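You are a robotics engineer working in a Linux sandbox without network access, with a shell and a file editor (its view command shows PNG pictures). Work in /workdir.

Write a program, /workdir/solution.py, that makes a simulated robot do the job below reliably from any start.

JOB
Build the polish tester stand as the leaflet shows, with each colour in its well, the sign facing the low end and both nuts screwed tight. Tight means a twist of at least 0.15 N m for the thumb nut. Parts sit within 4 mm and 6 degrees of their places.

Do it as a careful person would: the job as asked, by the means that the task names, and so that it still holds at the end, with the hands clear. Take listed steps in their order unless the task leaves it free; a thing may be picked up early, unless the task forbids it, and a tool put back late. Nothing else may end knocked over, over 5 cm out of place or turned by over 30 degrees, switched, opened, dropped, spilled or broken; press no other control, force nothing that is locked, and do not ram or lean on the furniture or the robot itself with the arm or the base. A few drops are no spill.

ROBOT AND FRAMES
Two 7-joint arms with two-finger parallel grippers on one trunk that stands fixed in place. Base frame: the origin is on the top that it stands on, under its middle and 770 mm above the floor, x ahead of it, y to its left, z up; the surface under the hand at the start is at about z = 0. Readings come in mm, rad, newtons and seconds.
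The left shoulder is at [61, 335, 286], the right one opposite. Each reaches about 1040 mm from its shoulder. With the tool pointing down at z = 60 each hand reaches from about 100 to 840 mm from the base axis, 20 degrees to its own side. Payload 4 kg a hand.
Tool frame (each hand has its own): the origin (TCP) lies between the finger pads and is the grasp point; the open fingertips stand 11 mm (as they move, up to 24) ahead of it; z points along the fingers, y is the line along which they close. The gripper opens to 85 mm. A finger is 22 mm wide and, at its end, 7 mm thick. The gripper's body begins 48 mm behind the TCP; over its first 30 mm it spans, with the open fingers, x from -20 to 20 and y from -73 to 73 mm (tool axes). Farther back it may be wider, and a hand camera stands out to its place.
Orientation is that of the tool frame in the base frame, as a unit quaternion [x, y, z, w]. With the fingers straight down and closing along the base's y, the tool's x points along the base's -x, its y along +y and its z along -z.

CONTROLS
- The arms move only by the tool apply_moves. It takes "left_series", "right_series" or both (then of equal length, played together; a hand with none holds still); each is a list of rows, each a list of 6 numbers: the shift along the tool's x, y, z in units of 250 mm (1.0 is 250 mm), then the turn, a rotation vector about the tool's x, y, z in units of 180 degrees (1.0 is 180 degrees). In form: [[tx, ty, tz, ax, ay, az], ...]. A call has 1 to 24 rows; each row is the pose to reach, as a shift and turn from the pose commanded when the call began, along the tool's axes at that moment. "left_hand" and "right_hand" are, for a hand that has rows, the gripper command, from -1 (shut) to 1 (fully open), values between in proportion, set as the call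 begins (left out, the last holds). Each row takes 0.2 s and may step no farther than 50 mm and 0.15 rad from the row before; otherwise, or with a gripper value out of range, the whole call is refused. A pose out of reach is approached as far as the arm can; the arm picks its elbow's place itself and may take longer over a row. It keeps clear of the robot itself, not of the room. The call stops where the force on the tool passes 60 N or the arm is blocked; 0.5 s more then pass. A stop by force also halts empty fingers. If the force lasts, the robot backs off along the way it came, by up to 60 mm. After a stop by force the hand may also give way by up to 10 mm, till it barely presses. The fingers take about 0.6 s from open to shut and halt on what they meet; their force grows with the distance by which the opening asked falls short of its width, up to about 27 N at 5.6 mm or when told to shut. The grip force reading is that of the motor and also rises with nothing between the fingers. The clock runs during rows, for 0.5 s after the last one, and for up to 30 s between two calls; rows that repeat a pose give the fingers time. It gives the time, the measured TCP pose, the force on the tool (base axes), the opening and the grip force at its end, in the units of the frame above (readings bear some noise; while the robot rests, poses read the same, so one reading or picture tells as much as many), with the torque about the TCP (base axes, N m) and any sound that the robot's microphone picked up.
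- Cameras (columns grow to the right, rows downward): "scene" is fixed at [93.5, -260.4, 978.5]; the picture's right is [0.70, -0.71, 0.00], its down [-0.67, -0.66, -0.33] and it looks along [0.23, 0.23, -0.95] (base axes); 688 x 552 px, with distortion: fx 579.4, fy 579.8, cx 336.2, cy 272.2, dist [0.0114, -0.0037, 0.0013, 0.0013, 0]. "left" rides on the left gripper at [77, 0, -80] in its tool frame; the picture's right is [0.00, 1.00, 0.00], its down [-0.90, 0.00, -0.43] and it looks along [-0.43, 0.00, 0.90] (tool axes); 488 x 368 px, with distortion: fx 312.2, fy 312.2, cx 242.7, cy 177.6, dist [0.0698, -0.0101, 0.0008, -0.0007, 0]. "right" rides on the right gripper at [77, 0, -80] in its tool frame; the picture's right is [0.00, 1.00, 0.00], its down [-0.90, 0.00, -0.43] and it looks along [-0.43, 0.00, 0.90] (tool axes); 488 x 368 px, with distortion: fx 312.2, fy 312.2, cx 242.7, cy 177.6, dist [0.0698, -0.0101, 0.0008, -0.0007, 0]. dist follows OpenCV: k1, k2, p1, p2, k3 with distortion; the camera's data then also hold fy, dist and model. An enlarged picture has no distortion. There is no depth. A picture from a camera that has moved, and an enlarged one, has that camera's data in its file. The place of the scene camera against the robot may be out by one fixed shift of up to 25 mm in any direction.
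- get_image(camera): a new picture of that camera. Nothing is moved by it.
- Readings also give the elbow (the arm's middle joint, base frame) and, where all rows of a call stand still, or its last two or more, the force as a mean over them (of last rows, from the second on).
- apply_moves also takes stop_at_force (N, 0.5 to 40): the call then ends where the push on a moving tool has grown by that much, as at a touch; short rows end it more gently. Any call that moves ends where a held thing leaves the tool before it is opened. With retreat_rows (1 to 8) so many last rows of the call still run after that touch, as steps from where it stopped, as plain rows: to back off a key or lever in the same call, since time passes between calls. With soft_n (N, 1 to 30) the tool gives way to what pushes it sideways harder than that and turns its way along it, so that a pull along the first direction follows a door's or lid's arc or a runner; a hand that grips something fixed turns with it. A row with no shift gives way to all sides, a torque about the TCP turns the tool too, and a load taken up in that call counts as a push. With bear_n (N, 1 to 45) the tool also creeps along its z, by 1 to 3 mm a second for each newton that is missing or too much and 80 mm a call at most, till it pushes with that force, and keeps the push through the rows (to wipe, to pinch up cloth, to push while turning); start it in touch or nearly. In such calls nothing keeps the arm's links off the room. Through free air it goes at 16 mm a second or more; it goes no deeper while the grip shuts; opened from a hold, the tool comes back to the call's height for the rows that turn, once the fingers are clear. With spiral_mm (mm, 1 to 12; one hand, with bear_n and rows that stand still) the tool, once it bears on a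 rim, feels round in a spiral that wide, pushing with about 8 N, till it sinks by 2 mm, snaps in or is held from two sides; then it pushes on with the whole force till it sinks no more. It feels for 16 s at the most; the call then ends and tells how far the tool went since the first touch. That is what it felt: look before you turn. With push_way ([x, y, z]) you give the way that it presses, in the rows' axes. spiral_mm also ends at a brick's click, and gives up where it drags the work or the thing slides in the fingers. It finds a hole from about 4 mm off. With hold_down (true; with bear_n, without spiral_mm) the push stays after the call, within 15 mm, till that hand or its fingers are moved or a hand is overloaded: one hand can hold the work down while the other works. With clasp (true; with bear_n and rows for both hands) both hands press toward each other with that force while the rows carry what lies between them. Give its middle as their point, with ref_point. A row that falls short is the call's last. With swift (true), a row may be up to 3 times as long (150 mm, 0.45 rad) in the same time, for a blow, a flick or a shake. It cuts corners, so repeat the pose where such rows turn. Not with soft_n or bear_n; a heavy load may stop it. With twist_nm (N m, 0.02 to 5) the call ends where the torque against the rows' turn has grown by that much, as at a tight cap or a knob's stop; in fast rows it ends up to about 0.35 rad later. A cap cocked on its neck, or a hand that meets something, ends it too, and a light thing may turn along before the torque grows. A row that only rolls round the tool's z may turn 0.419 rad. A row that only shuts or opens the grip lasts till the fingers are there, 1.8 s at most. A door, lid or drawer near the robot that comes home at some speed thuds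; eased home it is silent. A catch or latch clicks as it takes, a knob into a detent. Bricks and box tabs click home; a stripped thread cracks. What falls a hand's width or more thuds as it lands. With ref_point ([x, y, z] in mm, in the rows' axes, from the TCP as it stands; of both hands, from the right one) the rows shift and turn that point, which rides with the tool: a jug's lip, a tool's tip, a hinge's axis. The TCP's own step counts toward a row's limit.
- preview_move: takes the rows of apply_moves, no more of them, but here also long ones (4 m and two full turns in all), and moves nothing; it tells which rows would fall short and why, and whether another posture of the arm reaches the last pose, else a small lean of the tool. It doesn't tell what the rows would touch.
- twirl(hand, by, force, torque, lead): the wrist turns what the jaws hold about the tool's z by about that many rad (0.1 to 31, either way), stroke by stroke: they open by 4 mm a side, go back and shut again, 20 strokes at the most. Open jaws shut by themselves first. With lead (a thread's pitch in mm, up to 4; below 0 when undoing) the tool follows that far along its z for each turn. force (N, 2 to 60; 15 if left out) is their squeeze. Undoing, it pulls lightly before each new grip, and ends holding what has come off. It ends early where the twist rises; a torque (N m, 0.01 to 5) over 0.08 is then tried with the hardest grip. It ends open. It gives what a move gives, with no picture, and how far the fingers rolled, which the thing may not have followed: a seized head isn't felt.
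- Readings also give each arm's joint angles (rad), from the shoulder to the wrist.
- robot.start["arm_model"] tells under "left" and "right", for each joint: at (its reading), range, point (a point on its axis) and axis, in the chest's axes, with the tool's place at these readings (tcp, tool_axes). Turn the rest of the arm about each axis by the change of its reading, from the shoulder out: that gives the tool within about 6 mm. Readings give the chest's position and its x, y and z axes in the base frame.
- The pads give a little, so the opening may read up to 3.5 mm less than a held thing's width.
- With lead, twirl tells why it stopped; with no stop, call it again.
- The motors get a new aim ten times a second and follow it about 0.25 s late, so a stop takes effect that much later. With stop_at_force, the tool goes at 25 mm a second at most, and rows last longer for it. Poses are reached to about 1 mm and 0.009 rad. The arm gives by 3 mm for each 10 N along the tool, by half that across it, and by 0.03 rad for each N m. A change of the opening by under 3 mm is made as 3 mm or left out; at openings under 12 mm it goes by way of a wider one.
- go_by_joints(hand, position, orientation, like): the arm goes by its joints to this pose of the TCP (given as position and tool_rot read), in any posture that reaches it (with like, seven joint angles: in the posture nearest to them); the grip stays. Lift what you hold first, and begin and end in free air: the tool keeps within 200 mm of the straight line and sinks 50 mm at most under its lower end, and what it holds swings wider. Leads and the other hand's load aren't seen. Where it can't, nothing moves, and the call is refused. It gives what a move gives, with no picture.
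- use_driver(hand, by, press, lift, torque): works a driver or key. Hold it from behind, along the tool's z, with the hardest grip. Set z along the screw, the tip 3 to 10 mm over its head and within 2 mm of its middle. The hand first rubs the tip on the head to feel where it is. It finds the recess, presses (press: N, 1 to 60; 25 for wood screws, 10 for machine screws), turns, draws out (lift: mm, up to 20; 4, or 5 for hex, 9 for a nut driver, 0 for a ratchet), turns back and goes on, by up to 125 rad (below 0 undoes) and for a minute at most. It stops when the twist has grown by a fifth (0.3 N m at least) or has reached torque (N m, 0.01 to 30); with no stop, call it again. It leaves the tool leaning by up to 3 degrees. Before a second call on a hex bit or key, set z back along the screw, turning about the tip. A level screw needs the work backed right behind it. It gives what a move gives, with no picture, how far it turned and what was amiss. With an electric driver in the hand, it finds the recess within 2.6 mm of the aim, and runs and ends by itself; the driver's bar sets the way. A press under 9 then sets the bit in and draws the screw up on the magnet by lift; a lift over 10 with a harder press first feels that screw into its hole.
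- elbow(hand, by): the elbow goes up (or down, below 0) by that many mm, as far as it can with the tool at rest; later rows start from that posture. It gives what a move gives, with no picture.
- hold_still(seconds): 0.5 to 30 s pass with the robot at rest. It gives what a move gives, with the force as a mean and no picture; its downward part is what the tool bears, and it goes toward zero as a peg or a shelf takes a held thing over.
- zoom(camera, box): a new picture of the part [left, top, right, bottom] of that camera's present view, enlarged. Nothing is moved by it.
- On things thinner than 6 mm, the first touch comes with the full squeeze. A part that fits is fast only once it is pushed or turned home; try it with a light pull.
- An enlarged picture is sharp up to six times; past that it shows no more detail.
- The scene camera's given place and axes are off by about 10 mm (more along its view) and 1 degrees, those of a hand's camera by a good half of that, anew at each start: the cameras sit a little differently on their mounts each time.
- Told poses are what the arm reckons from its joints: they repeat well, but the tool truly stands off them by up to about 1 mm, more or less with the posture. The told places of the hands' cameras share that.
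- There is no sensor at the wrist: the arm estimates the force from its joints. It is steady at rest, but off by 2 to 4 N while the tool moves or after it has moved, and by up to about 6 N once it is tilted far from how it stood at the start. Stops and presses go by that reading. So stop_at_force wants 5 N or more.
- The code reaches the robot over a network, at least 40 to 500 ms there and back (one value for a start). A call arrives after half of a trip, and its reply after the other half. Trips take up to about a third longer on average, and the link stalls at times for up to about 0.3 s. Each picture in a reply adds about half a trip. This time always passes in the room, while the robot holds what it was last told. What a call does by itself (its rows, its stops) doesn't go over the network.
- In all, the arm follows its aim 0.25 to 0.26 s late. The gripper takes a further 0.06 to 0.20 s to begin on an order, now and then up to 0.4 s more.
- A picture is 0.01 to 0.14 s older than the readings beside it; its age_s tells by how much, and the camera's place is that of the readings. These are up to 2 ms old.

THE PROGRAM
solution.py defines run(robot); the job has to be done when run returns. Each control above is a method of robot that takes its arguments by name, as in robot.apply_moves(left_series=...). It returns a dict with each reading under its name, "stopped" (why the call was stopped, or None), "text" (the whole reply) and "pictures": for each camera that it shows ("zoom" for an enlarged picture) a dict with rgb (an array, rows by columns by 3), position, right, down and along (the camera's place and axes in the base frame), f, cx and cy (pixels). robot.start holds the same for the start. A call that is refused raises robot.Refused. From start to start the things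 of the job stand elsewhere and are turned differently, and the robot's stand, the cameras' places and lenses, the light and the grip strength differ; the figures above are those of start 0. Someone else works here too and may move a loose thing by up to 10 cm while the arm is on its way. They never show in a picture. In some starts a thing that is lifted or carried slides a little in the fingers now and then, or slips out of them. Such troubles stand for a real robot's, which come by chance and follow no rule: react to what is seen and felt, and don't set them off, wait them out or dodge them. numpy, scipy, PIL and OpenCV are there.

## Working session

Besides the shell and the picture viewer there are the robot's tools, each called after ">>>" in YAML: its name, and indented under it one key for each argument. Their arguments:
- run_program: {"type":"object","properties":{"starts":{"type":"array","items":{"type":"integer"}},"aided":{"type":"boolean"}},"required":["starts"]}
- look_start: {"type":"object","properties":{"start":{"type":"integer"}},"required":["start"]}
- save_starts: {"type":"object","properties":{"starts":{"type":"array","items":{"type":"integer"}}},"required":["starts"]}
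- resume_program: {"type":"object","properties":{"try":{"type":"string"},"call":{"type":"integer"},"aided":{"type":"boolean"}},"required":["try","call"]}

Start 0 reads:
t: 0.0
left_position: [538.0, 72.6, 301.2]
left_tool_rot: [0.001, 1.0, 0.0, 0.0]
left_ft_force: [0.0, 0.0, 0.0]
left_torque: [0.0, 0.0, 0.0]
left_finger_gap: 85.2
left_grasp_force: 0.1
left_joint angles: [0.272, 0.62, -0.447, 1.068, 0.253, 1.504, 2.482]
left_elbow: [295.2, 271.0, 630.0]
right_position: [439.6, -319.5, 308.1]
right_tool_rot: [0.0, 1.0, 0.0, 0.001]
right_ft_force: [0.0, 0.0, 0.0]
right_torque: [0.0, 0.0, 0.0]
right_finger_gap: 85.2
right_grasp_force: 0.1
right_joint angles: [-0.89, 0.663, -1.6, 1.625, 0.663, 1.546, 2.403]
right_elbow: [210.1, -534.9, 620.9]
chest position: [0.1, 0.3, 285.7]
chest axes: [[1.0, -0.0002, 0.0], [0.0002, 1.0, 0.0], [0.0, 0.0, 1.0]]
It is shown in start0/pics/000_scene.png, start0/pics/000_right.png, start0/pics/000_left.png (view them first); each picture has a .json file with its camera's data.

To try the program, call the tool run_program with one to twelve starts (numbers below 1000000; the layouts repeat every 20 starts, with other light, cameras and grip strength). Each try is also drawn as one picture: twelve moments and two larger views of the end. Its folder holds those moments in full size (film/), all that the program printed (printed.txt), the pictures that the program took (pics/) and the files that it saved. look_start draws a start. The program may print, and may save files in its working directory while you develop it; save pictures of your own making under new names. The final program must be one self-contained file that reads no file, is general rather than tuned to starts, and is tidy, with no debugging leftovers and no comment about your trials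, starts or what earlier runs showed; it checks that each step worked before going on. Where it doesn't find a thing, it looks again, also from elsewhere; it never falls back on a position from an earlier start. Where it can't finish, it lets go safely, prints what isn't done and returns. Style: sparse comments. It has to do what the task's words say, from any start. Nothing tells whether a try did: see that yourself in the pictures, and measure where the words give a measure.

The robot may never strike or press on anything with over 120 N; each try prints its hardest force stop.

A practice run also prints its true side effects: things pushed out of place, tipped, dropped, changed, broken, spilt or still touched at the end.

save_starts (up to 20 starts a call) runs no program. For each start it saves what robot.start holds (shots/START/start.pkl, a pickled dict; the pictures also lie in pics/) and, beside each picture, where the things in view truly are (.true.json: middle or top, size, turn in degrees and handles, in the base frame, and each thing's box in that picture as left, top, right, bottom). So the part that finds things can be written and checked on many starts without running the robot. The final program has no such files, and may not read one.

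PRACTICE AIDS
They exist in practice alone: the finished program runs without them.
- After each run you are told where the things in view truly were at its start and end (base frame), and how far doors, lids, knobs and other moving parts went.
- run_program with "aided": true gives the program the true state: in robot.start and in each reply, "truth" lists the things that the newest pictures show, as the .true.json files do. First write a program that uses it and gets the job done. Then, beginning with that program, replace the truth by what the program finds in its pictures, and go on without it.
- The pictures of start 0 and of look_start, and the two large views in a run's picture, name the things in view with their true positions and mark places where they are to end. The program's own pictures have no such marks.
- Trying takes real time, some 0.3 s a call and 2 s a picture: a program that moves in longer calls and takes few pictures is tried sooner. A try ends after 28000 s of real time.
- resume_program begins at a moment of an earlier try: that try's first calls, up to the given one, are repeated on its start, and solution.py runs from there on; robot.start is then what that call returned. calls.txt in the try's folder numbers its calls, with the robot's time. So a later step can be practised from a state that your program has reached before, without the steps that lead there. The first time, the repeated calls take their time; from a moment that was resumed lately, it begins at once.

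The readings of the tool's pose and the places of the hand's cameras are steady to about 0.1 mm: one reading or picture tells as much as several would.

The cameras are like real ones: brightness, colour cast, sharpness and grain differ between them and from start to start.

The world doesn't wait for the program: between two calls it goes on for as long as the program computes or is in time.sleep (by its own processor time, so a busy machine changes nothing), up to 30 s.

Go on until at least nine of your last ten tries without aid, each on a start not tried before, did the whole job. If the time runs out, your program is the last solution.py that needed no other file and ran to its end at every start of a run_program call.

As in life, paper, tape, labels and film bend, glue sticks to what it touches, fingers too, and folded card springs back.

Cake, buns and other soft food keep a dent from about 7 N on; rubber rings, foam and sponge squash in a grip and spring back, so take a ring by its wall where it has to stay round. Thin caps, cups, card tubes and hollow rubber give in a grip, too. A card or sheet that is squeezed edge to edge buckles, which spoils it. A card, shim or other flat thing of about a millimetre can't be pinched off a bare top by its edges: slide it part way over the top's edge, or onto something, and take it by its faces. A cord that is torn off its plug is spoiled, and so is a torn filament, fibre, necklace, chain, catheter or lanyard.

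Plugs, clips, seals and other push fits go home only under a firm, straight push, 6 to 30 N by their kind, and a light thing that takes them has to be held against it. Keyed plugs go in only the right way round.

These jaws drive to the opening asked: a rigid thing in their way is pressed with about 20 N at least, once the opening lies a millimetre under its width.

```bash
cd /workdir && ls -laR . | head -50 && cat start0/pics/*.json
```

```text
.:
total 16
drwxr-xr-x  4 agent agent 4096 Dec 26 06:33 .
drwxr-xr-x 22 root  root  4096 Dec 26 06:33 ..
drwxr-xr-x  2 agent agent 4096 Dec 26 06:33 pics
drwxr-xr-x  3 agent agent 4096 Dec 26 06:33 start0

./pics:
total 8
drwxr-xr-x 2 agent agent 4096 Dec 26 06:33 .
drwxr-xr-x 4 agent agent 4096 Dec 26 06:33 ..

./start0:
total 12
drwxr-xr-x 3 agent agent 4096 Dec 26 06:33 .
drwxr-xr-x 4 agent agent 4096 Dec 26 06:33 ..
drwxr-xr-x 2 agent agent 4096 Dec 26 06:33 pics

./start0/pics:
total 1128
drwxr-xr-x 2 agent agent   4096 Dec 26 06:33 .
drwxr-xr-x 3 agent agent   4096 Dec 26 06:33 ..
-rw-r--r-- 1 agent agent    268 Jan  1  1970 000_left.json
-rw-r--r-- 1 agent agent 226790 Jan  1  1970 000_left.png
-rw-r--r-- 1 agent agent    270 Jan  1  1970 000_right.json
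-rw-r--r-- 1 agent agent 282363 Jan  1  1970 000_right.png
-rw-r--r-- 1 agent agent    272 Jan  1  1970 000_scene.json
-rw-r--r-- 1 agent agent 619743 Jan  1  1970 000_scene.png
{"position": [461.5, 72.8, 381.2], "right": [0.0007, 1.0, -0.0006], "down": [0.9029, -0.0004, 0.43], "along": [0.43, -0.0008, -0.9029], "f": 312.2, "cx": 242.7, "cy": 177.6, "fy": 312.2, "dist": [0.0698, -0.0101, 0.0008, -0.0007, 0], "model": "radial", "age_s": 0.018}{"position": [363.0, -318.9, 388.3], "right": [-0.0006, 1.0, -0.0003], "down": [0.9019, 0.0007, 0.4319], "along": [0.4319, 0.0, -0.9019], "f": 312.2, "cx": 242.7, "cy": 177.6, "fy": 312.2, "dist": [0.0698, -0.0101, 0.0008, -0.0007, 0], "model": "radial", "age_s": 0.047}{"position": [93.5, -260.4, 978.5], "right": [0.7002, -0.714, 0.0], "down": [-0.6748, -0.6617, -0.3268], "along": [0.2333, 0.2288, -0.9451], "f": 579.4, "cx": 336.2, "cy": 272.2, "fy": 579.8, "dist": [0.0114, -0.0037, 0.0013, 0.0013, 0], "model": "radial", "age_s": 0.031}
```

View /workdir/start0/pics/000_scene.png

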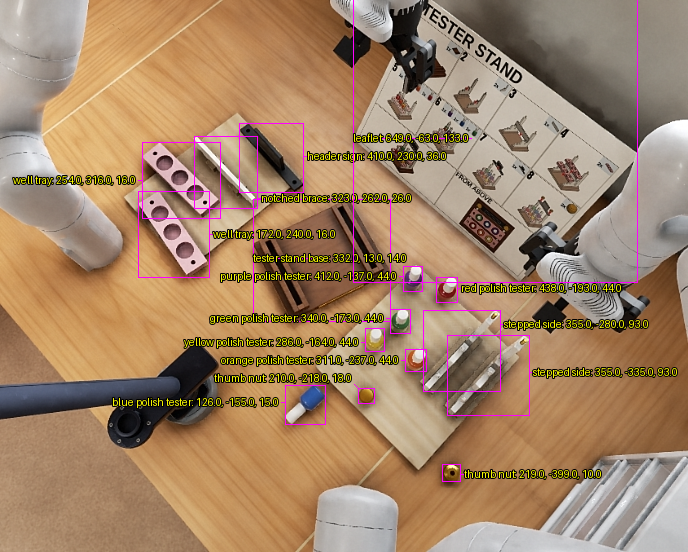

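View /workdir/start0/pics/000_right.png

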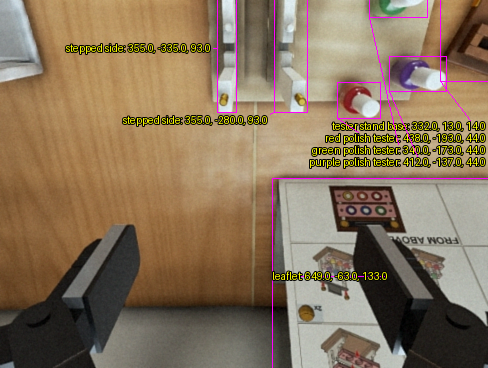

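View /workdir/start0/pics/000_left.png

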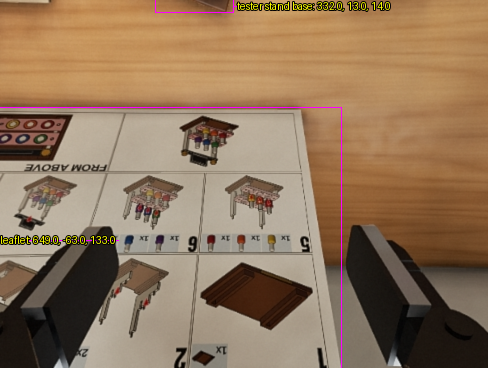

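>>> save_starts:
  starts: [0,1,2,3,4,5,6,7,8,9,10,11,12,13,14,15,16,17,18,19]

```text
shots/0: start.pkl, pics/000_scene.true.json, pics/000_right.true.json, pics/000_left.true.json
shots/1: start.pkl, pics/000_scene.true.json, pics/000_right.true.json, pics/000_left.true.json
shots/2: start.pkl, pics/000_scene.true.json, pics/000_right.true.json, pics/000_left.true.json
shots/3: start.pkl, pics/000_scene.true.json, pics/000_right.true.json, pics/000_left.true.json
shots/4: start.pkl, pics/000_scene.true.json, pics/000_right.true.json, pics/000_left.true.json
shots/5: start.pkl, pics/000_scene.true.json, pics/000_right.true.json, pics/000_left.true.json
shots/6: start.pkl, pics/000_scene.true.json, pics/000_right.true.json, pics/000_left.true.json
shots/7: start.pkl, pics/000_scene.true.json, pics/000_right.true.json, pics/000_left.true.json
shots/8: start.pkl, pics/000_scene.true.json, pics/000_right.true.json, pics/000_left.true.json
shots/9: start.pkl, pics/000_scene.true.json, pics/000_right.true.json, pics/000_left.true.json
shots/10: start.pkl, pics/000_scene.true.json, pics/000_right.true.json, pics/000_left.true.json
shots/11: start.pkl, pics/000_scene.true.json, pics/000_right.true.json, pics/000_left.true.json
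shots/12: start.pkl, pics/000_scene.true.json, pics/000_right.true.json, pics/000_left.true.json
shots/13: start.pkl, pics/000_scene.true.json, pics/000_right.true.json, pics/000_left.true.json
shots/14: start.pkl, pics/000_scene.true.json, pics/000_right.true.json, pics/000_left.true.json
shots/15: start.pkl, pics/000_scene.true.json, pics/000_right.true.json, pics/000_left.true.json
shots/16: start.pkl, pics/000_scene.true.json, pics/000_right.true.json, pics/000_left.true.json
shots/17: start.pkl, pics/000_scene.true.json, pics/000_right.true.json, pics/000_left.true.json
shots/18: start.pkl, pics/000_scene.true.json, pics/000_right.true.json, pics/000_left.true.json
shots/19: start.pkl, pics/000_scene.true.json, pics/000_right.true.json, pics/000_left.true.json
```

```bash
cd /workdir && nproc && free -g && python3 -c "import sys,numpy,scipy,cv2,PIL;print(sys.version,numpy.__version__,scipy.__version__,cv2.__version__,PIL.__version__)"; pip list 2>/dev/null | head -50
```

```text
2
               total        used        free      shared  buff/cache   available
Mem:               3           0           3           0           0           3
Swap:              0           0           0
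3.13.15 (main, Aug  5 2026, 12:25:43) [GCC 15.3.0] 2.3.5 1.16.1 4.12.0 12.3.0
```

```bash
cd /workdir && ls -R shots/0; cat shots/0/pics/000_scene.true.json; echo; python3 -c "
import pickle
s=pickle.load(open('shots/0/start.pkl','rb'))
for k,v in s.items():
    if k=='pictures':
        for c,p in v.items(): print(c,{a:(b if a!='rgb' else b.shape) for a,b in p.items()})
    else: print(k,v)
"
```

```text
shots/0:
pics
start.pkl

shots/0/pics:
000_left.json
000_left.png
000_left.true.json
000_right.json
000_right.png
000_right.true.json
000_scene.json
000_scene.png
000_scene.true.json
{"time_s": 0.0, "things": [{"name": "tester stand base", "centre": [332.0, 13.0, 14.0], "size": [200.0, 164.0, 28.0], "yaw": -18.0, "tilt": 0, "foot_top_z": [0.0, 28.0], "box": [253, 199, 390, 321]}, {"name": "stepped side", "centre": [355.0, -280.0, 93.0], "size": [10.0, 134.0, 169.0], "yaw": -90.0, "tilt": 0, "foot_top_z": [8.0, 177.0], "box": [423, 310, 500, 391]}, {"name": "well tray", "centre": [172.0, 240.0, 16.0], "size": [174.0, 44.0, 15.0], "yaw": 81.0, "tilt": 0, "foot_top_z": [8.0, 23.0], "box": [138, 191, 209, 277]}, {"name": "stepped side", "centre": [355.0, -335.0, 93.0], "size": [10.0, 134.0, 169.0], "yaw": -90.0, "tilt": 0, "foot_top_z": [8.0, 177.0], "box": [447, 335, 529, 415]}, {"name": "well tray", "centre": [254.0, 316.0, 16.0], "size": [174.0, 44.0, 15.0], "yaw": 90.0, "tilt": 0, "foot_top_z": [8.0, 23.0], "box": [142, 142, 220, 218]}, {"name": "notched brace", "centre": [323.0, 262.0, 26.0], "size": [176.0, 8.0, 35.0], "yaw": -93.0, "tilt": 0, "foot_top_z": [8.0, 43.0], "box": [194, 136, 257, 208]}, {"name": "header sign", "centre": [410.0, 230.0, 36.0], "size": [174.0, 22.0, 56.0], "yaw": 84.0, "tilt": 0, "foot_top_z": [8.0, 64.0], "box": [239, 123, 303, 192]}, {"name":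 "red polish tester", "centre": [438.0, -193.0, 44.0], "size": [31.0, 31.0, 72.0], "yaw": 4.0, "tilt": 0, "foot_top_z": [8.0, 80.0], "box": [436, 277, 457, 302]}, {"name": "orange polish tester", "centre": [311.0, -237.0, 44.0], "size": [31.0, 31.0, 72.0], "yaw": -126.0, "tilt": 0, "foot_top_z": [8.0, 80.0], "box": [405, 349, 426, 371]}, {"name": "yellow polish tester", "centre": [286.0, -164.0, 44.0], "size": [31.0, 31.0, 72.0], "yaw": 73.0, "tilt": 0, "foot_top_z": [8.0, 80.0], "box": [365, 328, 384, 351]}, {"name": "green polish tester", "centre": [340.0, -173.0, 44.0], "size": [31.0, 31.0, 72.0], "yaw": -16.0, "tilt": 0, "foot_top_z": [8.0, 80.0], "box": [390, 309, 410, 333]}, {"name": "blue polish tester", "centre": [126.0, -155.0, 15.0], "size": [31.0, 31.0, 72.0], "yaw": -92.0, "tilt": 90, "foot_top_z": [-4.0, 34.0], "box": [285, 385, 325, 424]}, {"name": "purple polish tester", "centre": [412.0, -137.0, 44.0], "size": [31.0, 31.0, 72.0], "yaw": 107.0, "tilt": 0, "foot_top_z": [8.0, 80.0], "box": [403, 266, 422, 291]}, {"name": "thumb nut", "centre": [210.0, -218.0, 18.0], "size": [26.0, 26.0, 20.0], "yaw": 171.0, "tilt": 0, "foot_top_z": [8.0, 28.0], "box": [358, 388, 374, 403]}, {"name": "thumb nut", "centre": [219.0, -399.0, 10.0], "size": [26.0, 26.0, 20.0], "yaw": 108.0, "tilt": 180, "foot_top_z": [0.0, 20.0], "box": [442, 464, 460, 481]}, {"name": "leaflet", "centre": [649.0, -63.0, 133.0], "size": [420.0, 193.0, 265.0], "yaw": -90.0, "tilt": 0, "foot_top_z": [0.0, 265.0], "box": [353, -3, 637, 282]}]}
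stopped None
text t: 0.0
left_position: [538.0, 72.6, 301.2]
left_tool_rot: [0.001, 1.0, 0.0, 0.0]
left_ft_force: [0.0, 0.0, 0.0]
left_torque: [0.0, 0.0, 0.0]
left_finger_gap: 85.2
left_grasp_force: 0.1
left_joint angles: [0.272, 0.62, -0.447, 1.068, 0.253, 1.504, 2.482]
left_elbow: [295.2, 271.0, 630.0]
right_position: [439.6, -319.5, 308.1]
right_tool_rot: [0.0, 1.0, 0.0, 0.001]
right_ft_force: [0.0, 0.0, 0.0]
right_torque: [0.0, 0.0, 0.0]
right_finger_gap: 85.2
right_grasp_force: 0.1
right_joint angles: [-0.89, 0.663, -1.6, 1.625, 0.663, 1.546, 2.403]
right_elbow: [210.1, -534.9, 620.9]
chest position: [0.1, 0.3, 285.7]
chest axes: [[1.0, -0.0002, 0.0], [0.0002, 1.0, 0.0], [0.0, 0.0, 1.0]]
t 0.0
left_position [538.0, 72.6, 301.2]
left_tool_rot [0.001, 1.0, 0.0, 0.0]
left_ft_force [0.0, 0.0, 0.0]
left_torque [0.0, 0.0, 0.0]
left_finger_gap 85.2
left_grasp_force 0.1
left_joint angles [0.272, 0.62, -0.447, 1.068, 0.253, 1.504, 2.482]
left_elbow [295.2, 271.0, 630.0]
right_position [439.6, -319.5, 308.1]
right_tool_rot [0.0, 1.0, 0.0, 0.001]
right_ft_force [0.0, 0.0, 0.0]
right_torque [0.0, 0.0, 0.0]
right_finger_gap 85.2
right_grasp_force 0.1
right_joint angles [-0.89, 0.663, -1.6, 1.625, 0.663, 1.546, 2.403]
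right_elbow [210.1, -534.9, 620.9]
chest position [0.1, 0.3, 285.7]
chest axes [[1.0, -0.0002, 0.0], [0.0002, 1.0, 0.0], [0.0, 0.0, 1.0]]
scene {'position': array([  93.5, -260.4,  978.5]), 'right': array([ 0.7002, -0.714 ,  0.    ]), 'down': array([-0.6748, -0.6617, -0.3268]), 'along': array([ 0.2333,  0.2288, -0.9451]), 'f': 579.4, 'cx': 336.2, 'cy': 272.2, 'fy': 579.8, 'dist': array([ 0.0114, -0.0037,  0.0013,  0.0013,  0.    ]), 'model': 'radial', 'age_s': 0.031, 'rgb': (552, 688, 3)}
right {'position': array([ 363. , -318.9,  388.3]), 'right': array([-6.e-04,  1.e+00, -3.e-04]), 'down': array([9.019e-01, 7.000e-04, 4.319e-01]), 'along': array([ 0.4319,  0.    , -0.9019]), 'f': 312.2, 'cx': 242.7, 'cy': 177.6, 'fy': 312.2, 'dist': array([ 0.0698, -0.0101,  0.0008, -0.0007,  0.    ]), 'model': 'radial', 'age_s': 0.047, 'rgb': (368, 488, 3)}
left {'position': array([461.5,  72.8, 381.2]), 'right': array([ 7.e-04,  1.e+00, -6.e-04]), 'down': array([ 9.029e-01, -4.000e-04,  4.300e-01]), 'along': array([ 4.300e-01, -8.000e-04, -9.029e-01]), 'f': 312.2, 'cx': 242.7, 'cy': 177.6, 'fy': 312.2, 'dist': array([ 0.0698, -0.0101,  0.0008, -0.0007,  0.    ]), 'model': 'radial', 'age_s': 0.018, 'rgb': (368, 488, 3)}
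arm_model {'left': {'at': [0.27157, 0.61907, -0.44715, 1.06849, 0.2529, 1.50447, 2.48151], 'range': [[-3.05433, 3.05433], [-2.19911, 2.19911], [-3.05433, 3.05433], [0.03491, 2.53073], [-3.05433, 3.05433], [-2.04204, 2.04204], [-3.05433, 3.05433]], 'point': [[60.0, 330.0, -128.3], [61.4, 335.2, 0.0], [180.7, 308.6, 171.4], [294.6, 270.9, 344.3], [455.1, 138.2, 332.1], [538.4, 73.2, 325.0], [538.1, 72.9, 157.6]], 'axis': [[0.0, 0.0, -1.0], [0.2683, 0.9633, 0.0], [0.559, -0.1557, 0.8144], [0.5812, 0.7741, -0.2509], [0.7875, -0.6127, -0.0664], [0.614, 0.7893, -0.0012], [-0.0009, -0.0009, -1.0]], 'slides': [False, False, False, False, False, False, False], 'tcp': [538.0, 72.8, 15.5], 'tool_axes': [[-1.0, 0.0011, 0.0009], [0.0011, 1.0, -0.0009], [-0.0009, -0.0009, -1.0]]}, 'right': {'at': [-0.88959, 0.66253, -1.60047, 1.62508, 0.6634, 1.54584, 2.40367], 'range': [[-3.05433, 3.05433], [-2.19911, 2.19911], [-3.05433, 3.05433], [0.03491, 2.53073], [-3.05433, 3.05433], [-2.04204, 2.04204], [-3.05433, 3.05433]], 'point': [[60.0, -330.0, -128.3], [55.8, -333.4, 0.0], [132.4, -437.9, 165.9], [210.5, -534.7, 335.7], [361.4, -390.7, 334.5], [439.6, -319.4, 331.9], [439.7, -319.3, 164.4]], 'axis': [[0.0, 0.0, 1.0], [0.7769, 0.6297, 0.0], [-0.3873, 0.4779, -0.7884], [-0.5192, 0.5936, 0.6149], [-0.7397, -0.6725, 0.0246], [-0.6728, 0.7399, -0.001], [-0.0009, 0.0005, 1.0]], 'slides': [False, False, False, False, False, False, False], 'tcp': [439.8, -319.4, 22.4], 'tool_axes': [[-1.0, 0.0001, -0.0009], [0.0001, 1.0, -0.0005], [0.0009, -0.0005, -1.0]]}}
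```

```bash
cd /workdir && mkdir -p tmp && python3 -c "
from PIL import Image
for g in range(5):
    M=Image.new('RGB',(688*2,552*2))
    for i in range(4):
        M.paste(Image.open(f'shots/{g*4+i}/pics/000_scene.png'),((i%2)*688,(i//2)*552))
    M.save(f'tmp/m{g}.png')
"
```

```text
(no output)
```

View /workdir/tmp/m0.png

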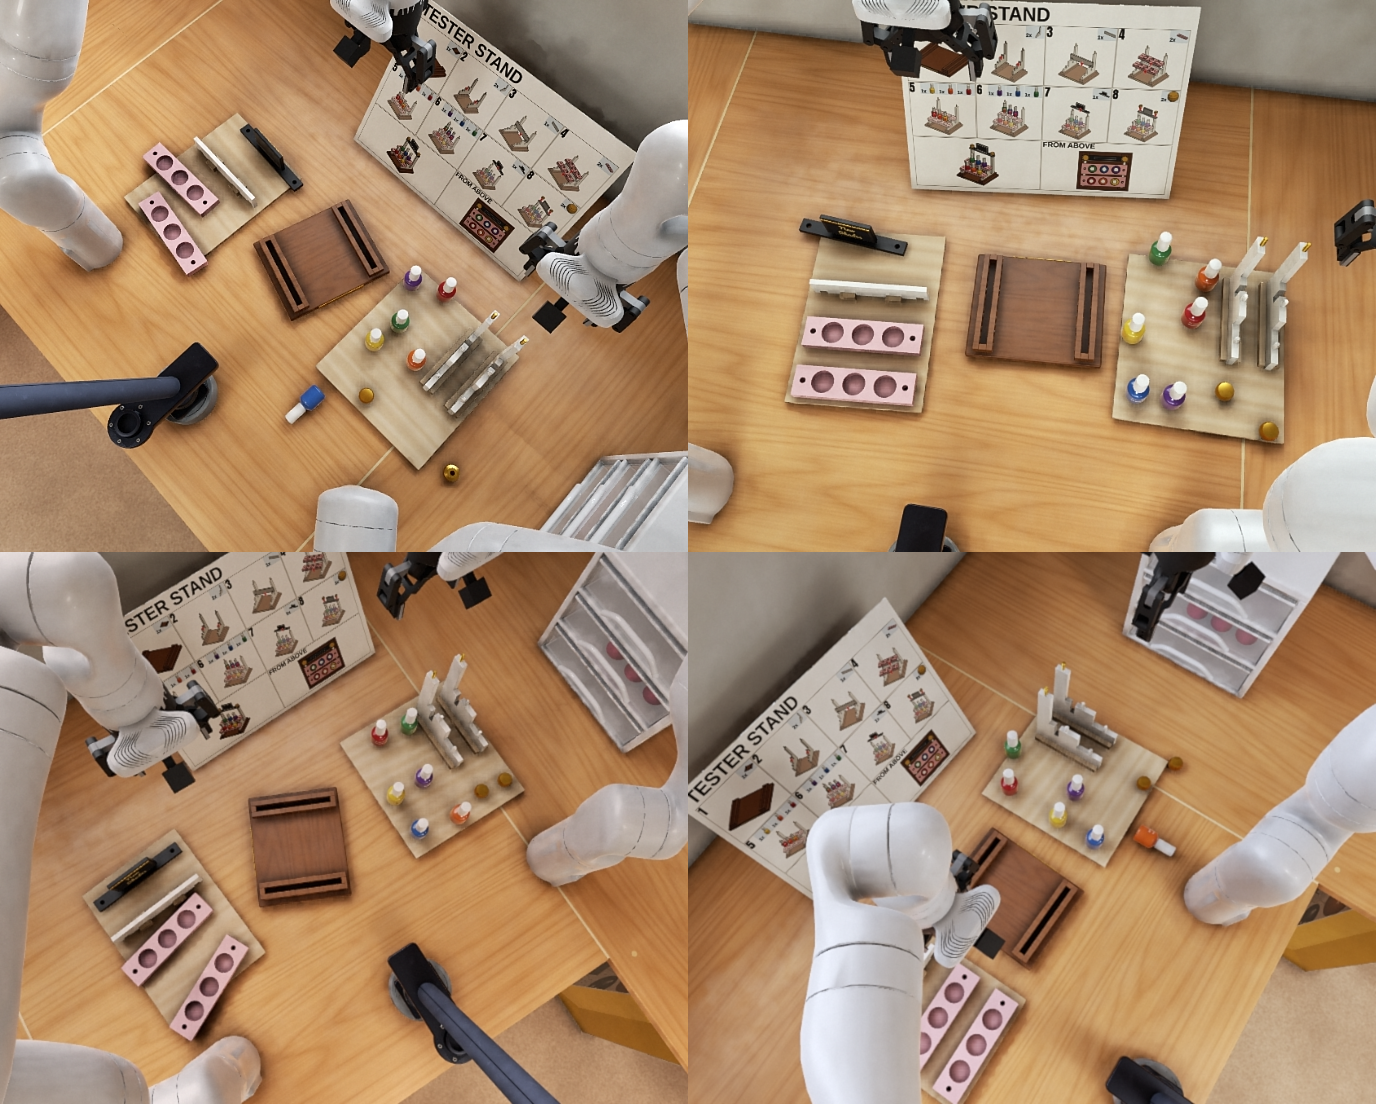

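View /workdir/tmp/m1.png

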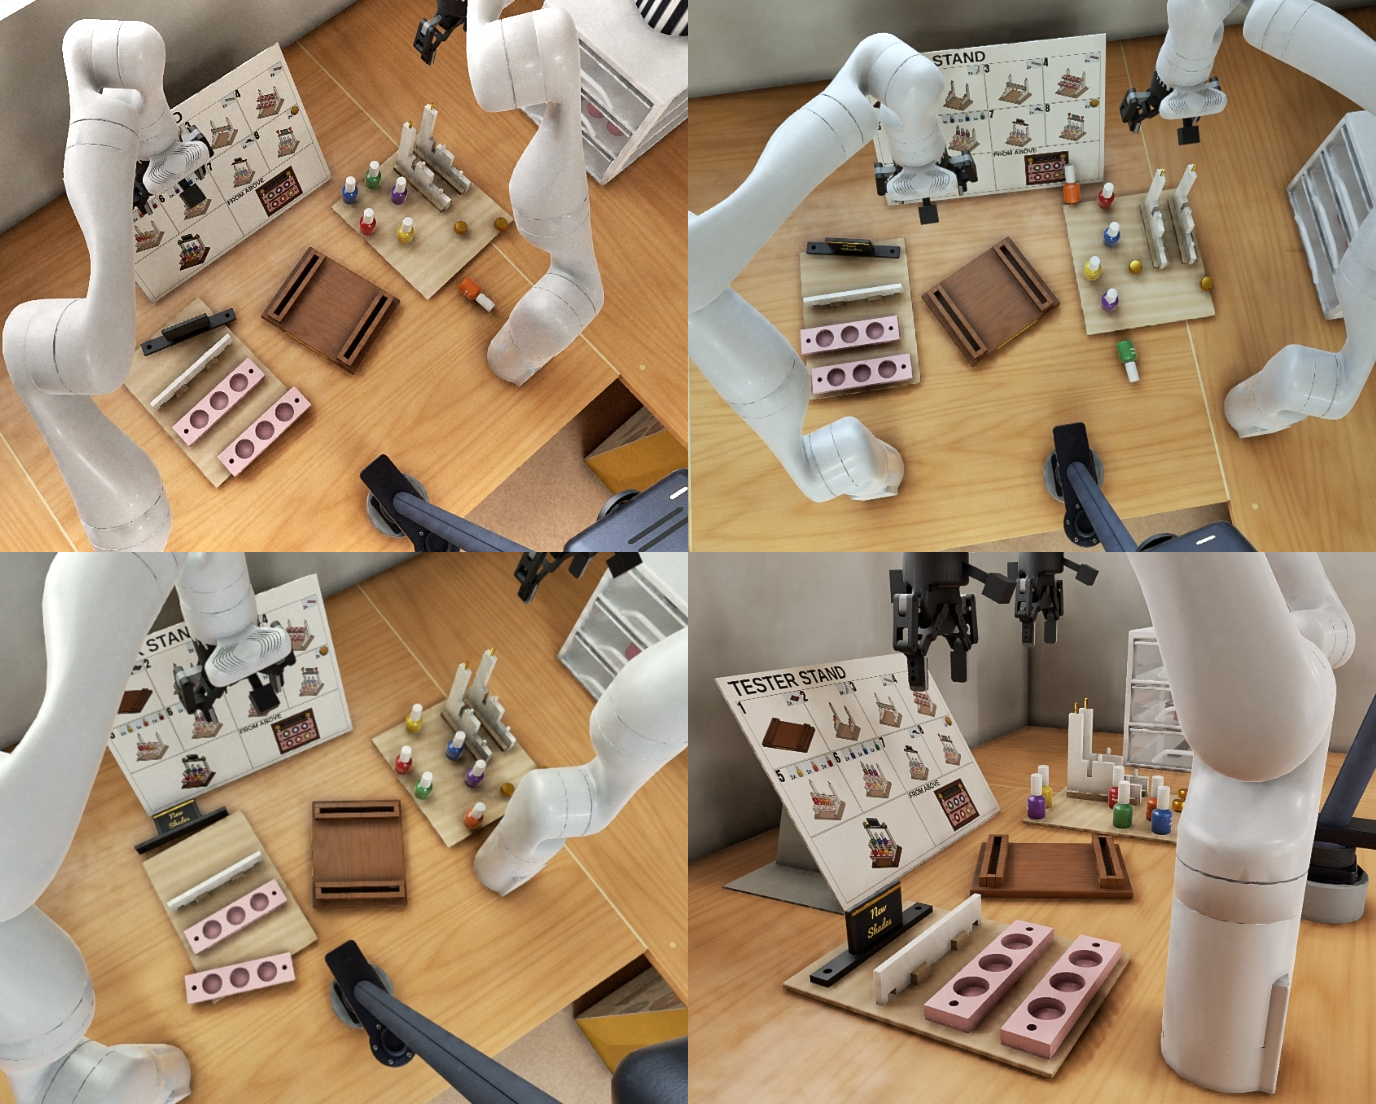

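View /workdir/tmp/m2.png

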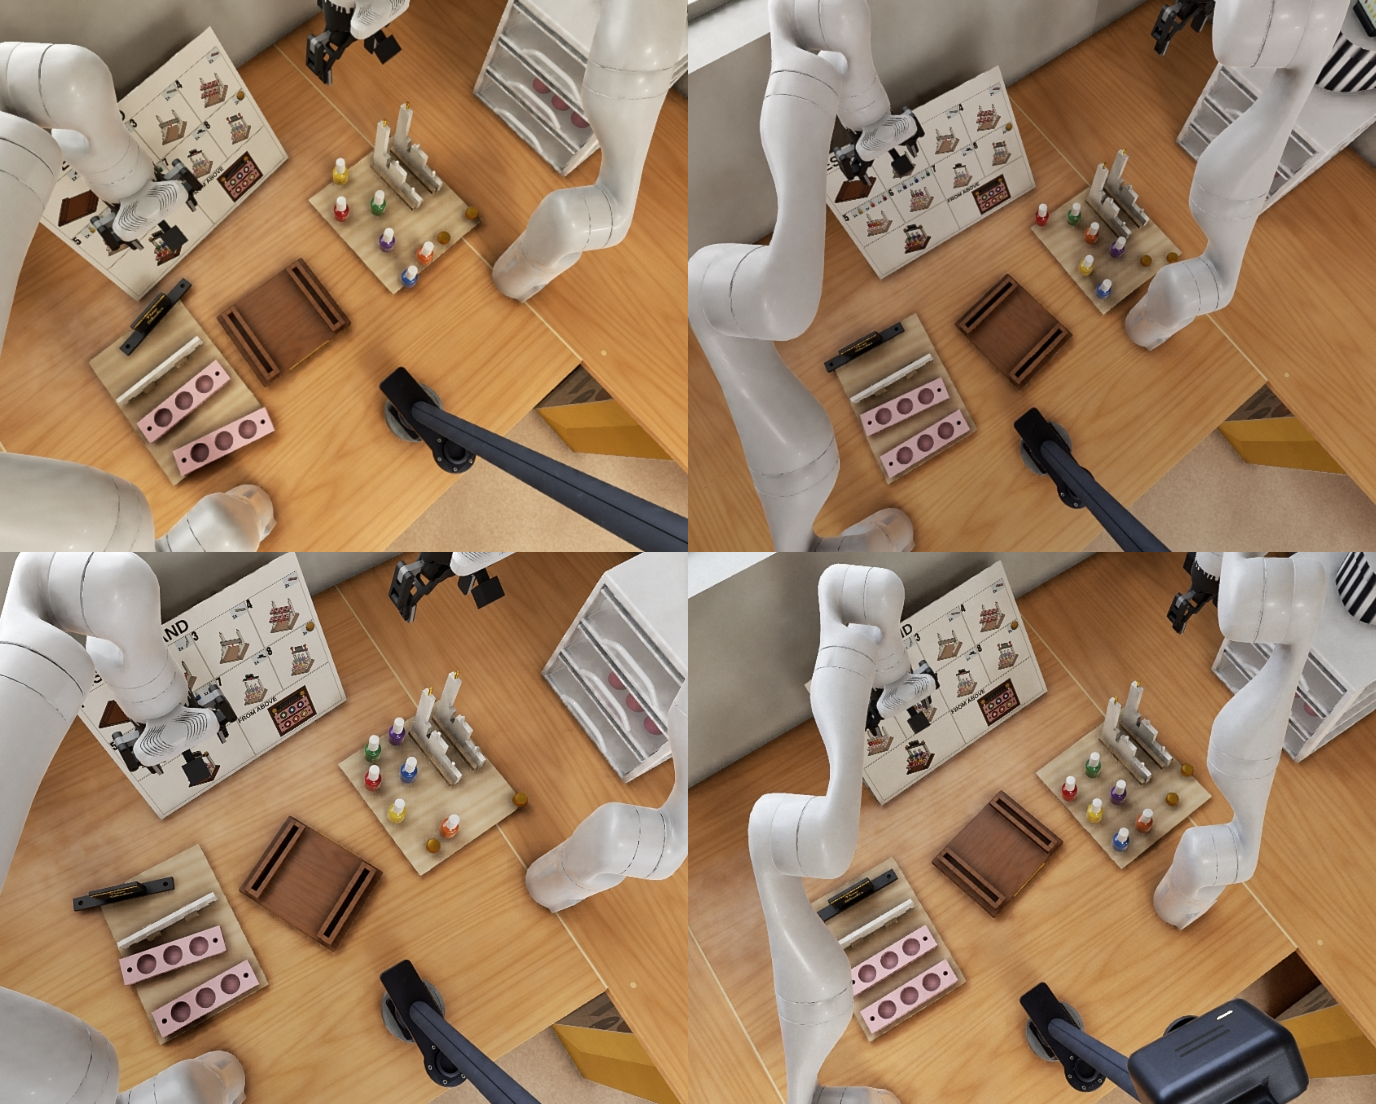

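View /workdir/tmp/m3.png

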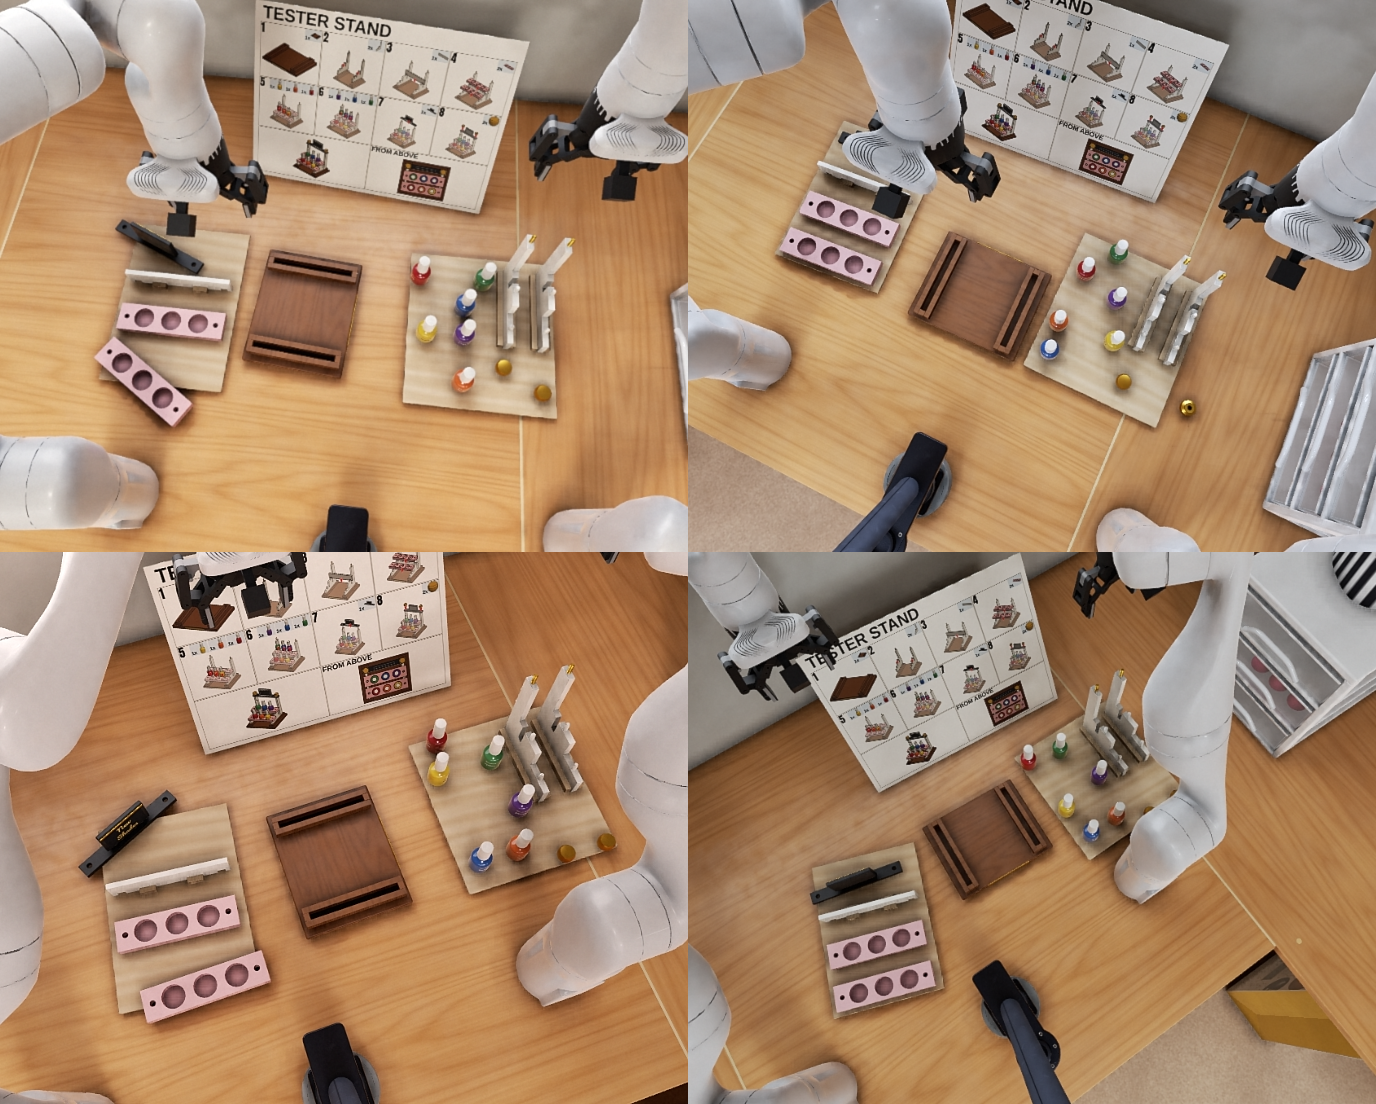

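View /workdir/tmp/m4.png

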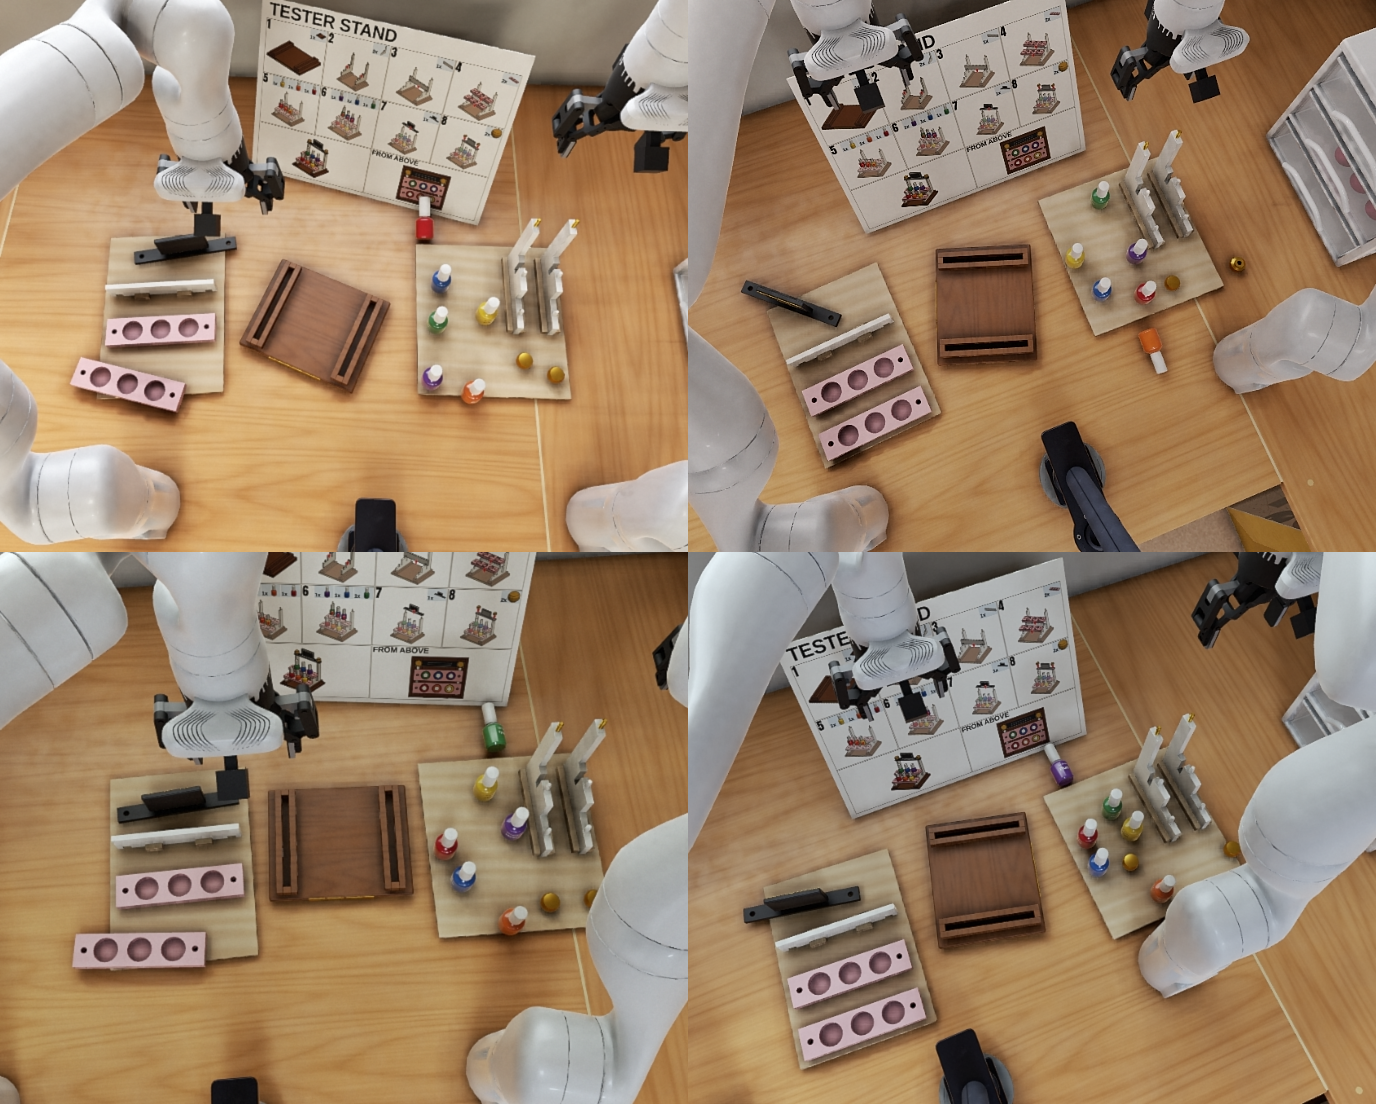

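```bash
cd /workdir && python3 -c "
import json,collections
T={}
for s in range(20):
    th={}
    for c in ['scene','left','right']:
        for t in json.load(open(f'shots/{s}/pics/000_{c}.true.json'))['things']:
            th[(t['name'],tuple(t['centre']))]=t
    T[s]=list(th.values())
def f(t): return '%d,%d/%d'%(t['centre'][0],t['centre'][1],t['yaw'])+('T%d'%t['tilt'] if t['tilt'] else '')
for s in T:
    g=lambda n:' '.join(f(t) for t in T[s] if n in t['name'])
    print(s,'B',g('base'),'| S',g('side'),'| T',g('tray'),'| Br',g('brace'),'| Sg',g('sign'),'| N',g('nut'),'| L',g('leaflet'))
for s in T:
    print(s,' '.join(t['name'][0]+':%d,%d'%tuple(t['centre'][:2])+('/%dT%d'%(t['yaw'],t['tilt']) if t['tilt'] else '') for t in T[s] if 'polish' in t['name']))
print(set((t['name'],tuple(t['size'])) for s in T for t in T[s] if 'polish' not in t['name']))
"
cat > solution.py <<'E'
import numpy as np
from PIL import Image
def run(robot):
    for i,b in enumerate([[215,0,365,120],[365,0,515,120],[215,80,365,200],[365,80,515,200],[380,135,455,195],[255,135,330,195]]):
        r=robot.zoom(camera='scene',box=b)
        p=r['pictures']['zoom']
        print(p['rgb'].shape,{k:v for k,v in p.items() if k!='rgb'})
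    print(r['text'])
    print(r.keys())
E
```

```text
0 B 332,13/-18 | S 355,-280/-90 355,-335/-90 | T 172,240/81 254,316/90 | Br 323,262/-93 | Sg 410,230/84 | N 210,-218/171 219,-399/108T180 | L 649,-63/-90
1 B 381,-93/93 | S 405,-380/-90 405,-435/-90 | T 225,150/-86 299,155/-86 | Br 368,160/-86 | Sg 457,212/-96 | N 294,-373/-113 247,-435/28 | L 
2 B 317,45/156 | S 355,-280/-90 355,-335/-90 | T 189,298/-63 296,320/-75 | Br 350,308/-84 | Sg 420,315/-84 | N 225,-287/-100 220,-335/-90 | L 
3 B 347,-136/-2 | S 414,-426/-88 415,-481/-88 | T 257,89/-89 331,90/-89 | Br 401,91/-89 | Sg 472,92/-89 | N 262,-441/43 233,-512/63 | L 
4 B 334,-132/-162 | S 417,-429/-86 421,-484/-86 | T 234,95/94 323,125/-85 | Br 393,131/-85 | Sg 461,93/74 | N 302,-423/-169 260,-487/120 | L 642,-97/-91
5 B 328,93/-63 | S 405,-230/-90 405,-285/-90 | T 227,337/-90 300,352/-90 | Br 371,337/-90 | Sg 464,334/-102 | N 345,-181/55 293,-304/162 | L 
6 B 211,-126/150 | S 305,-430/-90 305,-485/-90 | T 125,155/71 218,113/-90 | Br 288,114/-90 | Sg 434,123/-94T98 | N 170,-425/-90 164,-504/-134 | L 547,-51/-95
7 B 326,51/24 | S 363,-278/-88 365,-333/-88 | T 197,318/-91 271,317/-91 | Br 341,315/-91 | Sg 412,313/-91 | N 226,-268/-99 230,-338/-88 | L 596,58/-89
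8 B 281,72/-93 | S 355,-280/-90 355,-335/-90 | T 177,286/75 278,300/-90 | Br 348,300/-90 | Sg 442,252/-78 | N 205,-270/147 207,-348/-27 | L 615,70/-82
9 B 227,-94/8 | S 305,-430/-90 305,-485/-90 | T 151,181/-97 234,175/78 | Br 294,164/-97 | Sg 388,177/-97 | N 170,-425/-90 139,-477/-38 | L 581,-144/-94
10 B 269,41/28 | S 365,-277/-85 370,-332/-85 | T 182,286/-91 271,304/-101 | Br 326,285/-91 | Sg 411,337/-107 | N 216,-178/5 213,-362/100 | L 624,26/-84
11 B 333,-105/-77 | S 351,-427/-86 355,-482/-86 | T 197,176/-93 271,173/-93 | Br 341,169/-93 | Sg 412,166/-93 | N 225,-445/-42 256,-509/161 | L 652,-176/-87
12 B 368,103/-5 | S 405,-230/-90 405,-285/-90 | T 225,341/-122 325,316/-90 | Br 395,316/-90 | Sg 460,369/67 | N 304,-225/124 270,-285/-90 | L 
13 B 313,47/91 | S 405,-230/-90 405,-285/-90 | T 261,311/-86 335,316/-86 | Br 405,321/-86 | Sg 476,326/-86 | N 280,-232/-31 287,-345/24T180 | L 
14 B 307,-99/1 | S 363,-426/-90 362,-481/-90 | T 187,134/90 285,150/-95 | Br 355,143/-95 | Sg 448,188/-62 | N 204,-421/-143 201,-485/-117 | L 636,-167/-91
15 B 283,-133/-93 | S 305,-430/-90 305,-485/-90 | T 154,166/-109 223,141/-109 | Br 289,118/-109 | Sg 347,118/77 | N 143,-420/135 141,-484/-157 | L 
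16 B 345,95/-112 | S 405,-230/-90 405,-285/-90 | T 233,384/78 323,345/-85 | Br 393,351/-85 | Sg 467,324/102 | N 291,-238/-125 270,-285/-90 | L 
17 B 303,31/162 | S 355,-280/-90 355,-335/-90 | T 183,260/-86 257,265/-86 | Br 327,271/-86 | Sg 420,334/-131 | N 220,-275/-90 211,-396/-120T180 | L 596,-27/-89
18 B 382,-145/-92 | S 405,-430/-90 405,-485/-90 | T 247,132/86 332,78/-88 | Br 402,80/-88 | Sg 453,82/95 | N 270,-425/-90 270,-485/-90 | L 
19 B 285,-118/-13 | S 295,-421/-88 297,-476/-88 | T 145,119/-93 219,115/-93 | Br 289,111/-93 | Sg 348,154/80 | N 220,-340/-151 179,-499/126 | L 556,-165/-90
0 r:438,-193 o:311,-237 y:286,-164 g:340,-173 b:126,-155/-92T90 p:412,-137
1 r:399,-322 o:461,-339 y:362,-237 g:494,-266 b:275,-250 p:273,-300
2 r:411,-187 o:210,-227 y:300,-150 g:401,-245 b:225,-150 p:300,-210 p:315,-240
3 r:461,-300 o:189,-358/92T90 y:355,-297 g:497,-364 b:280,-300 p:356,-357
4 r:415,-287 o:183,-356/95T90 y:357,-331 g:484,-359 b:487,-303 p:427,-376
5 r:487,-152 o:526,-91/90T51 y:350,-100 g:174,-134/94T90 b:409,-147 p:286,-119 p:365,-190
6 r:311,-287 o:154,-334 y:374,-353 g:249,-290 b:286,-387 p:220,-384
7 r:327,-243 o:251,-207 y:444,-194 g:290,-155 b:228,-153 p:432,-138
8 r:375,-150 o:202,-214 y:438,-201 g:338,-214 b:187,-160 p:269,-176
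9 r:393,-302 o:290,-364 y:239,-305 g:350,-362 b:175,-300 p:229,-388
10 r:374,-146 o:230,-218 y:300,-152 g:424,-175 b:356,-211 p:432,-232
11 r:351,-288 o:216,-367 y:286,-301 g:365,-356 b:212,-307 p:291,-361
12 r:449,-86 o:275,-160 y:350,-100 g:449,-191 b:400,-160 p:350,-160
13 r:425,-100 o:325,-94 y:334,-191 g:476,-138 b:275,-100 p:401,-167 p:365,-190
14 r:438,-308 o:233,-355 y:384,-289 g:384,-378 b:233,-295 p:296,-387
15 r:366,-286 o:175,-360 y:242,-291 g:351,-352 b:175,-300 p:261,-383 p:265,-390
16 r:536,-85/97T71 o:237,-152 y:366,-181 g:348,-101 b:419,-109 p:256,-90
17 r:219,-222 o:126,-200/-93T90 y:319,-138 g:403,-220 b:250,-157 p:288,-238
18 r:358,-292 o:246,-367 y:442,-360 g:543,-386/-88T90 b:310,-310 p:380,-391 p:365,-390
19 r:282,-293 o:158,-363 y:267,-365 g:313,-350 b:233,-290 p:424,-303/-89T90
{('stepped side', (10.0, 134.0, 169.0)), ('well tray', (174.0, 44.0, 15.0)), ('notched brace', (176.0, 8.0, 35.0)), ('leaflet', (420.0, 193.0, 265.0)), ('thumb nut', (26.0, 26.0, 20.0)), ('stand parts board', (200.0, 280.0, 20.0)), ('header sign', (174.0, 22.0, 56.0)), ('tester stand base', (200.0, 164.0, 28.0)), ('hair roller', (40.0, 40.0, 60.0))}
```

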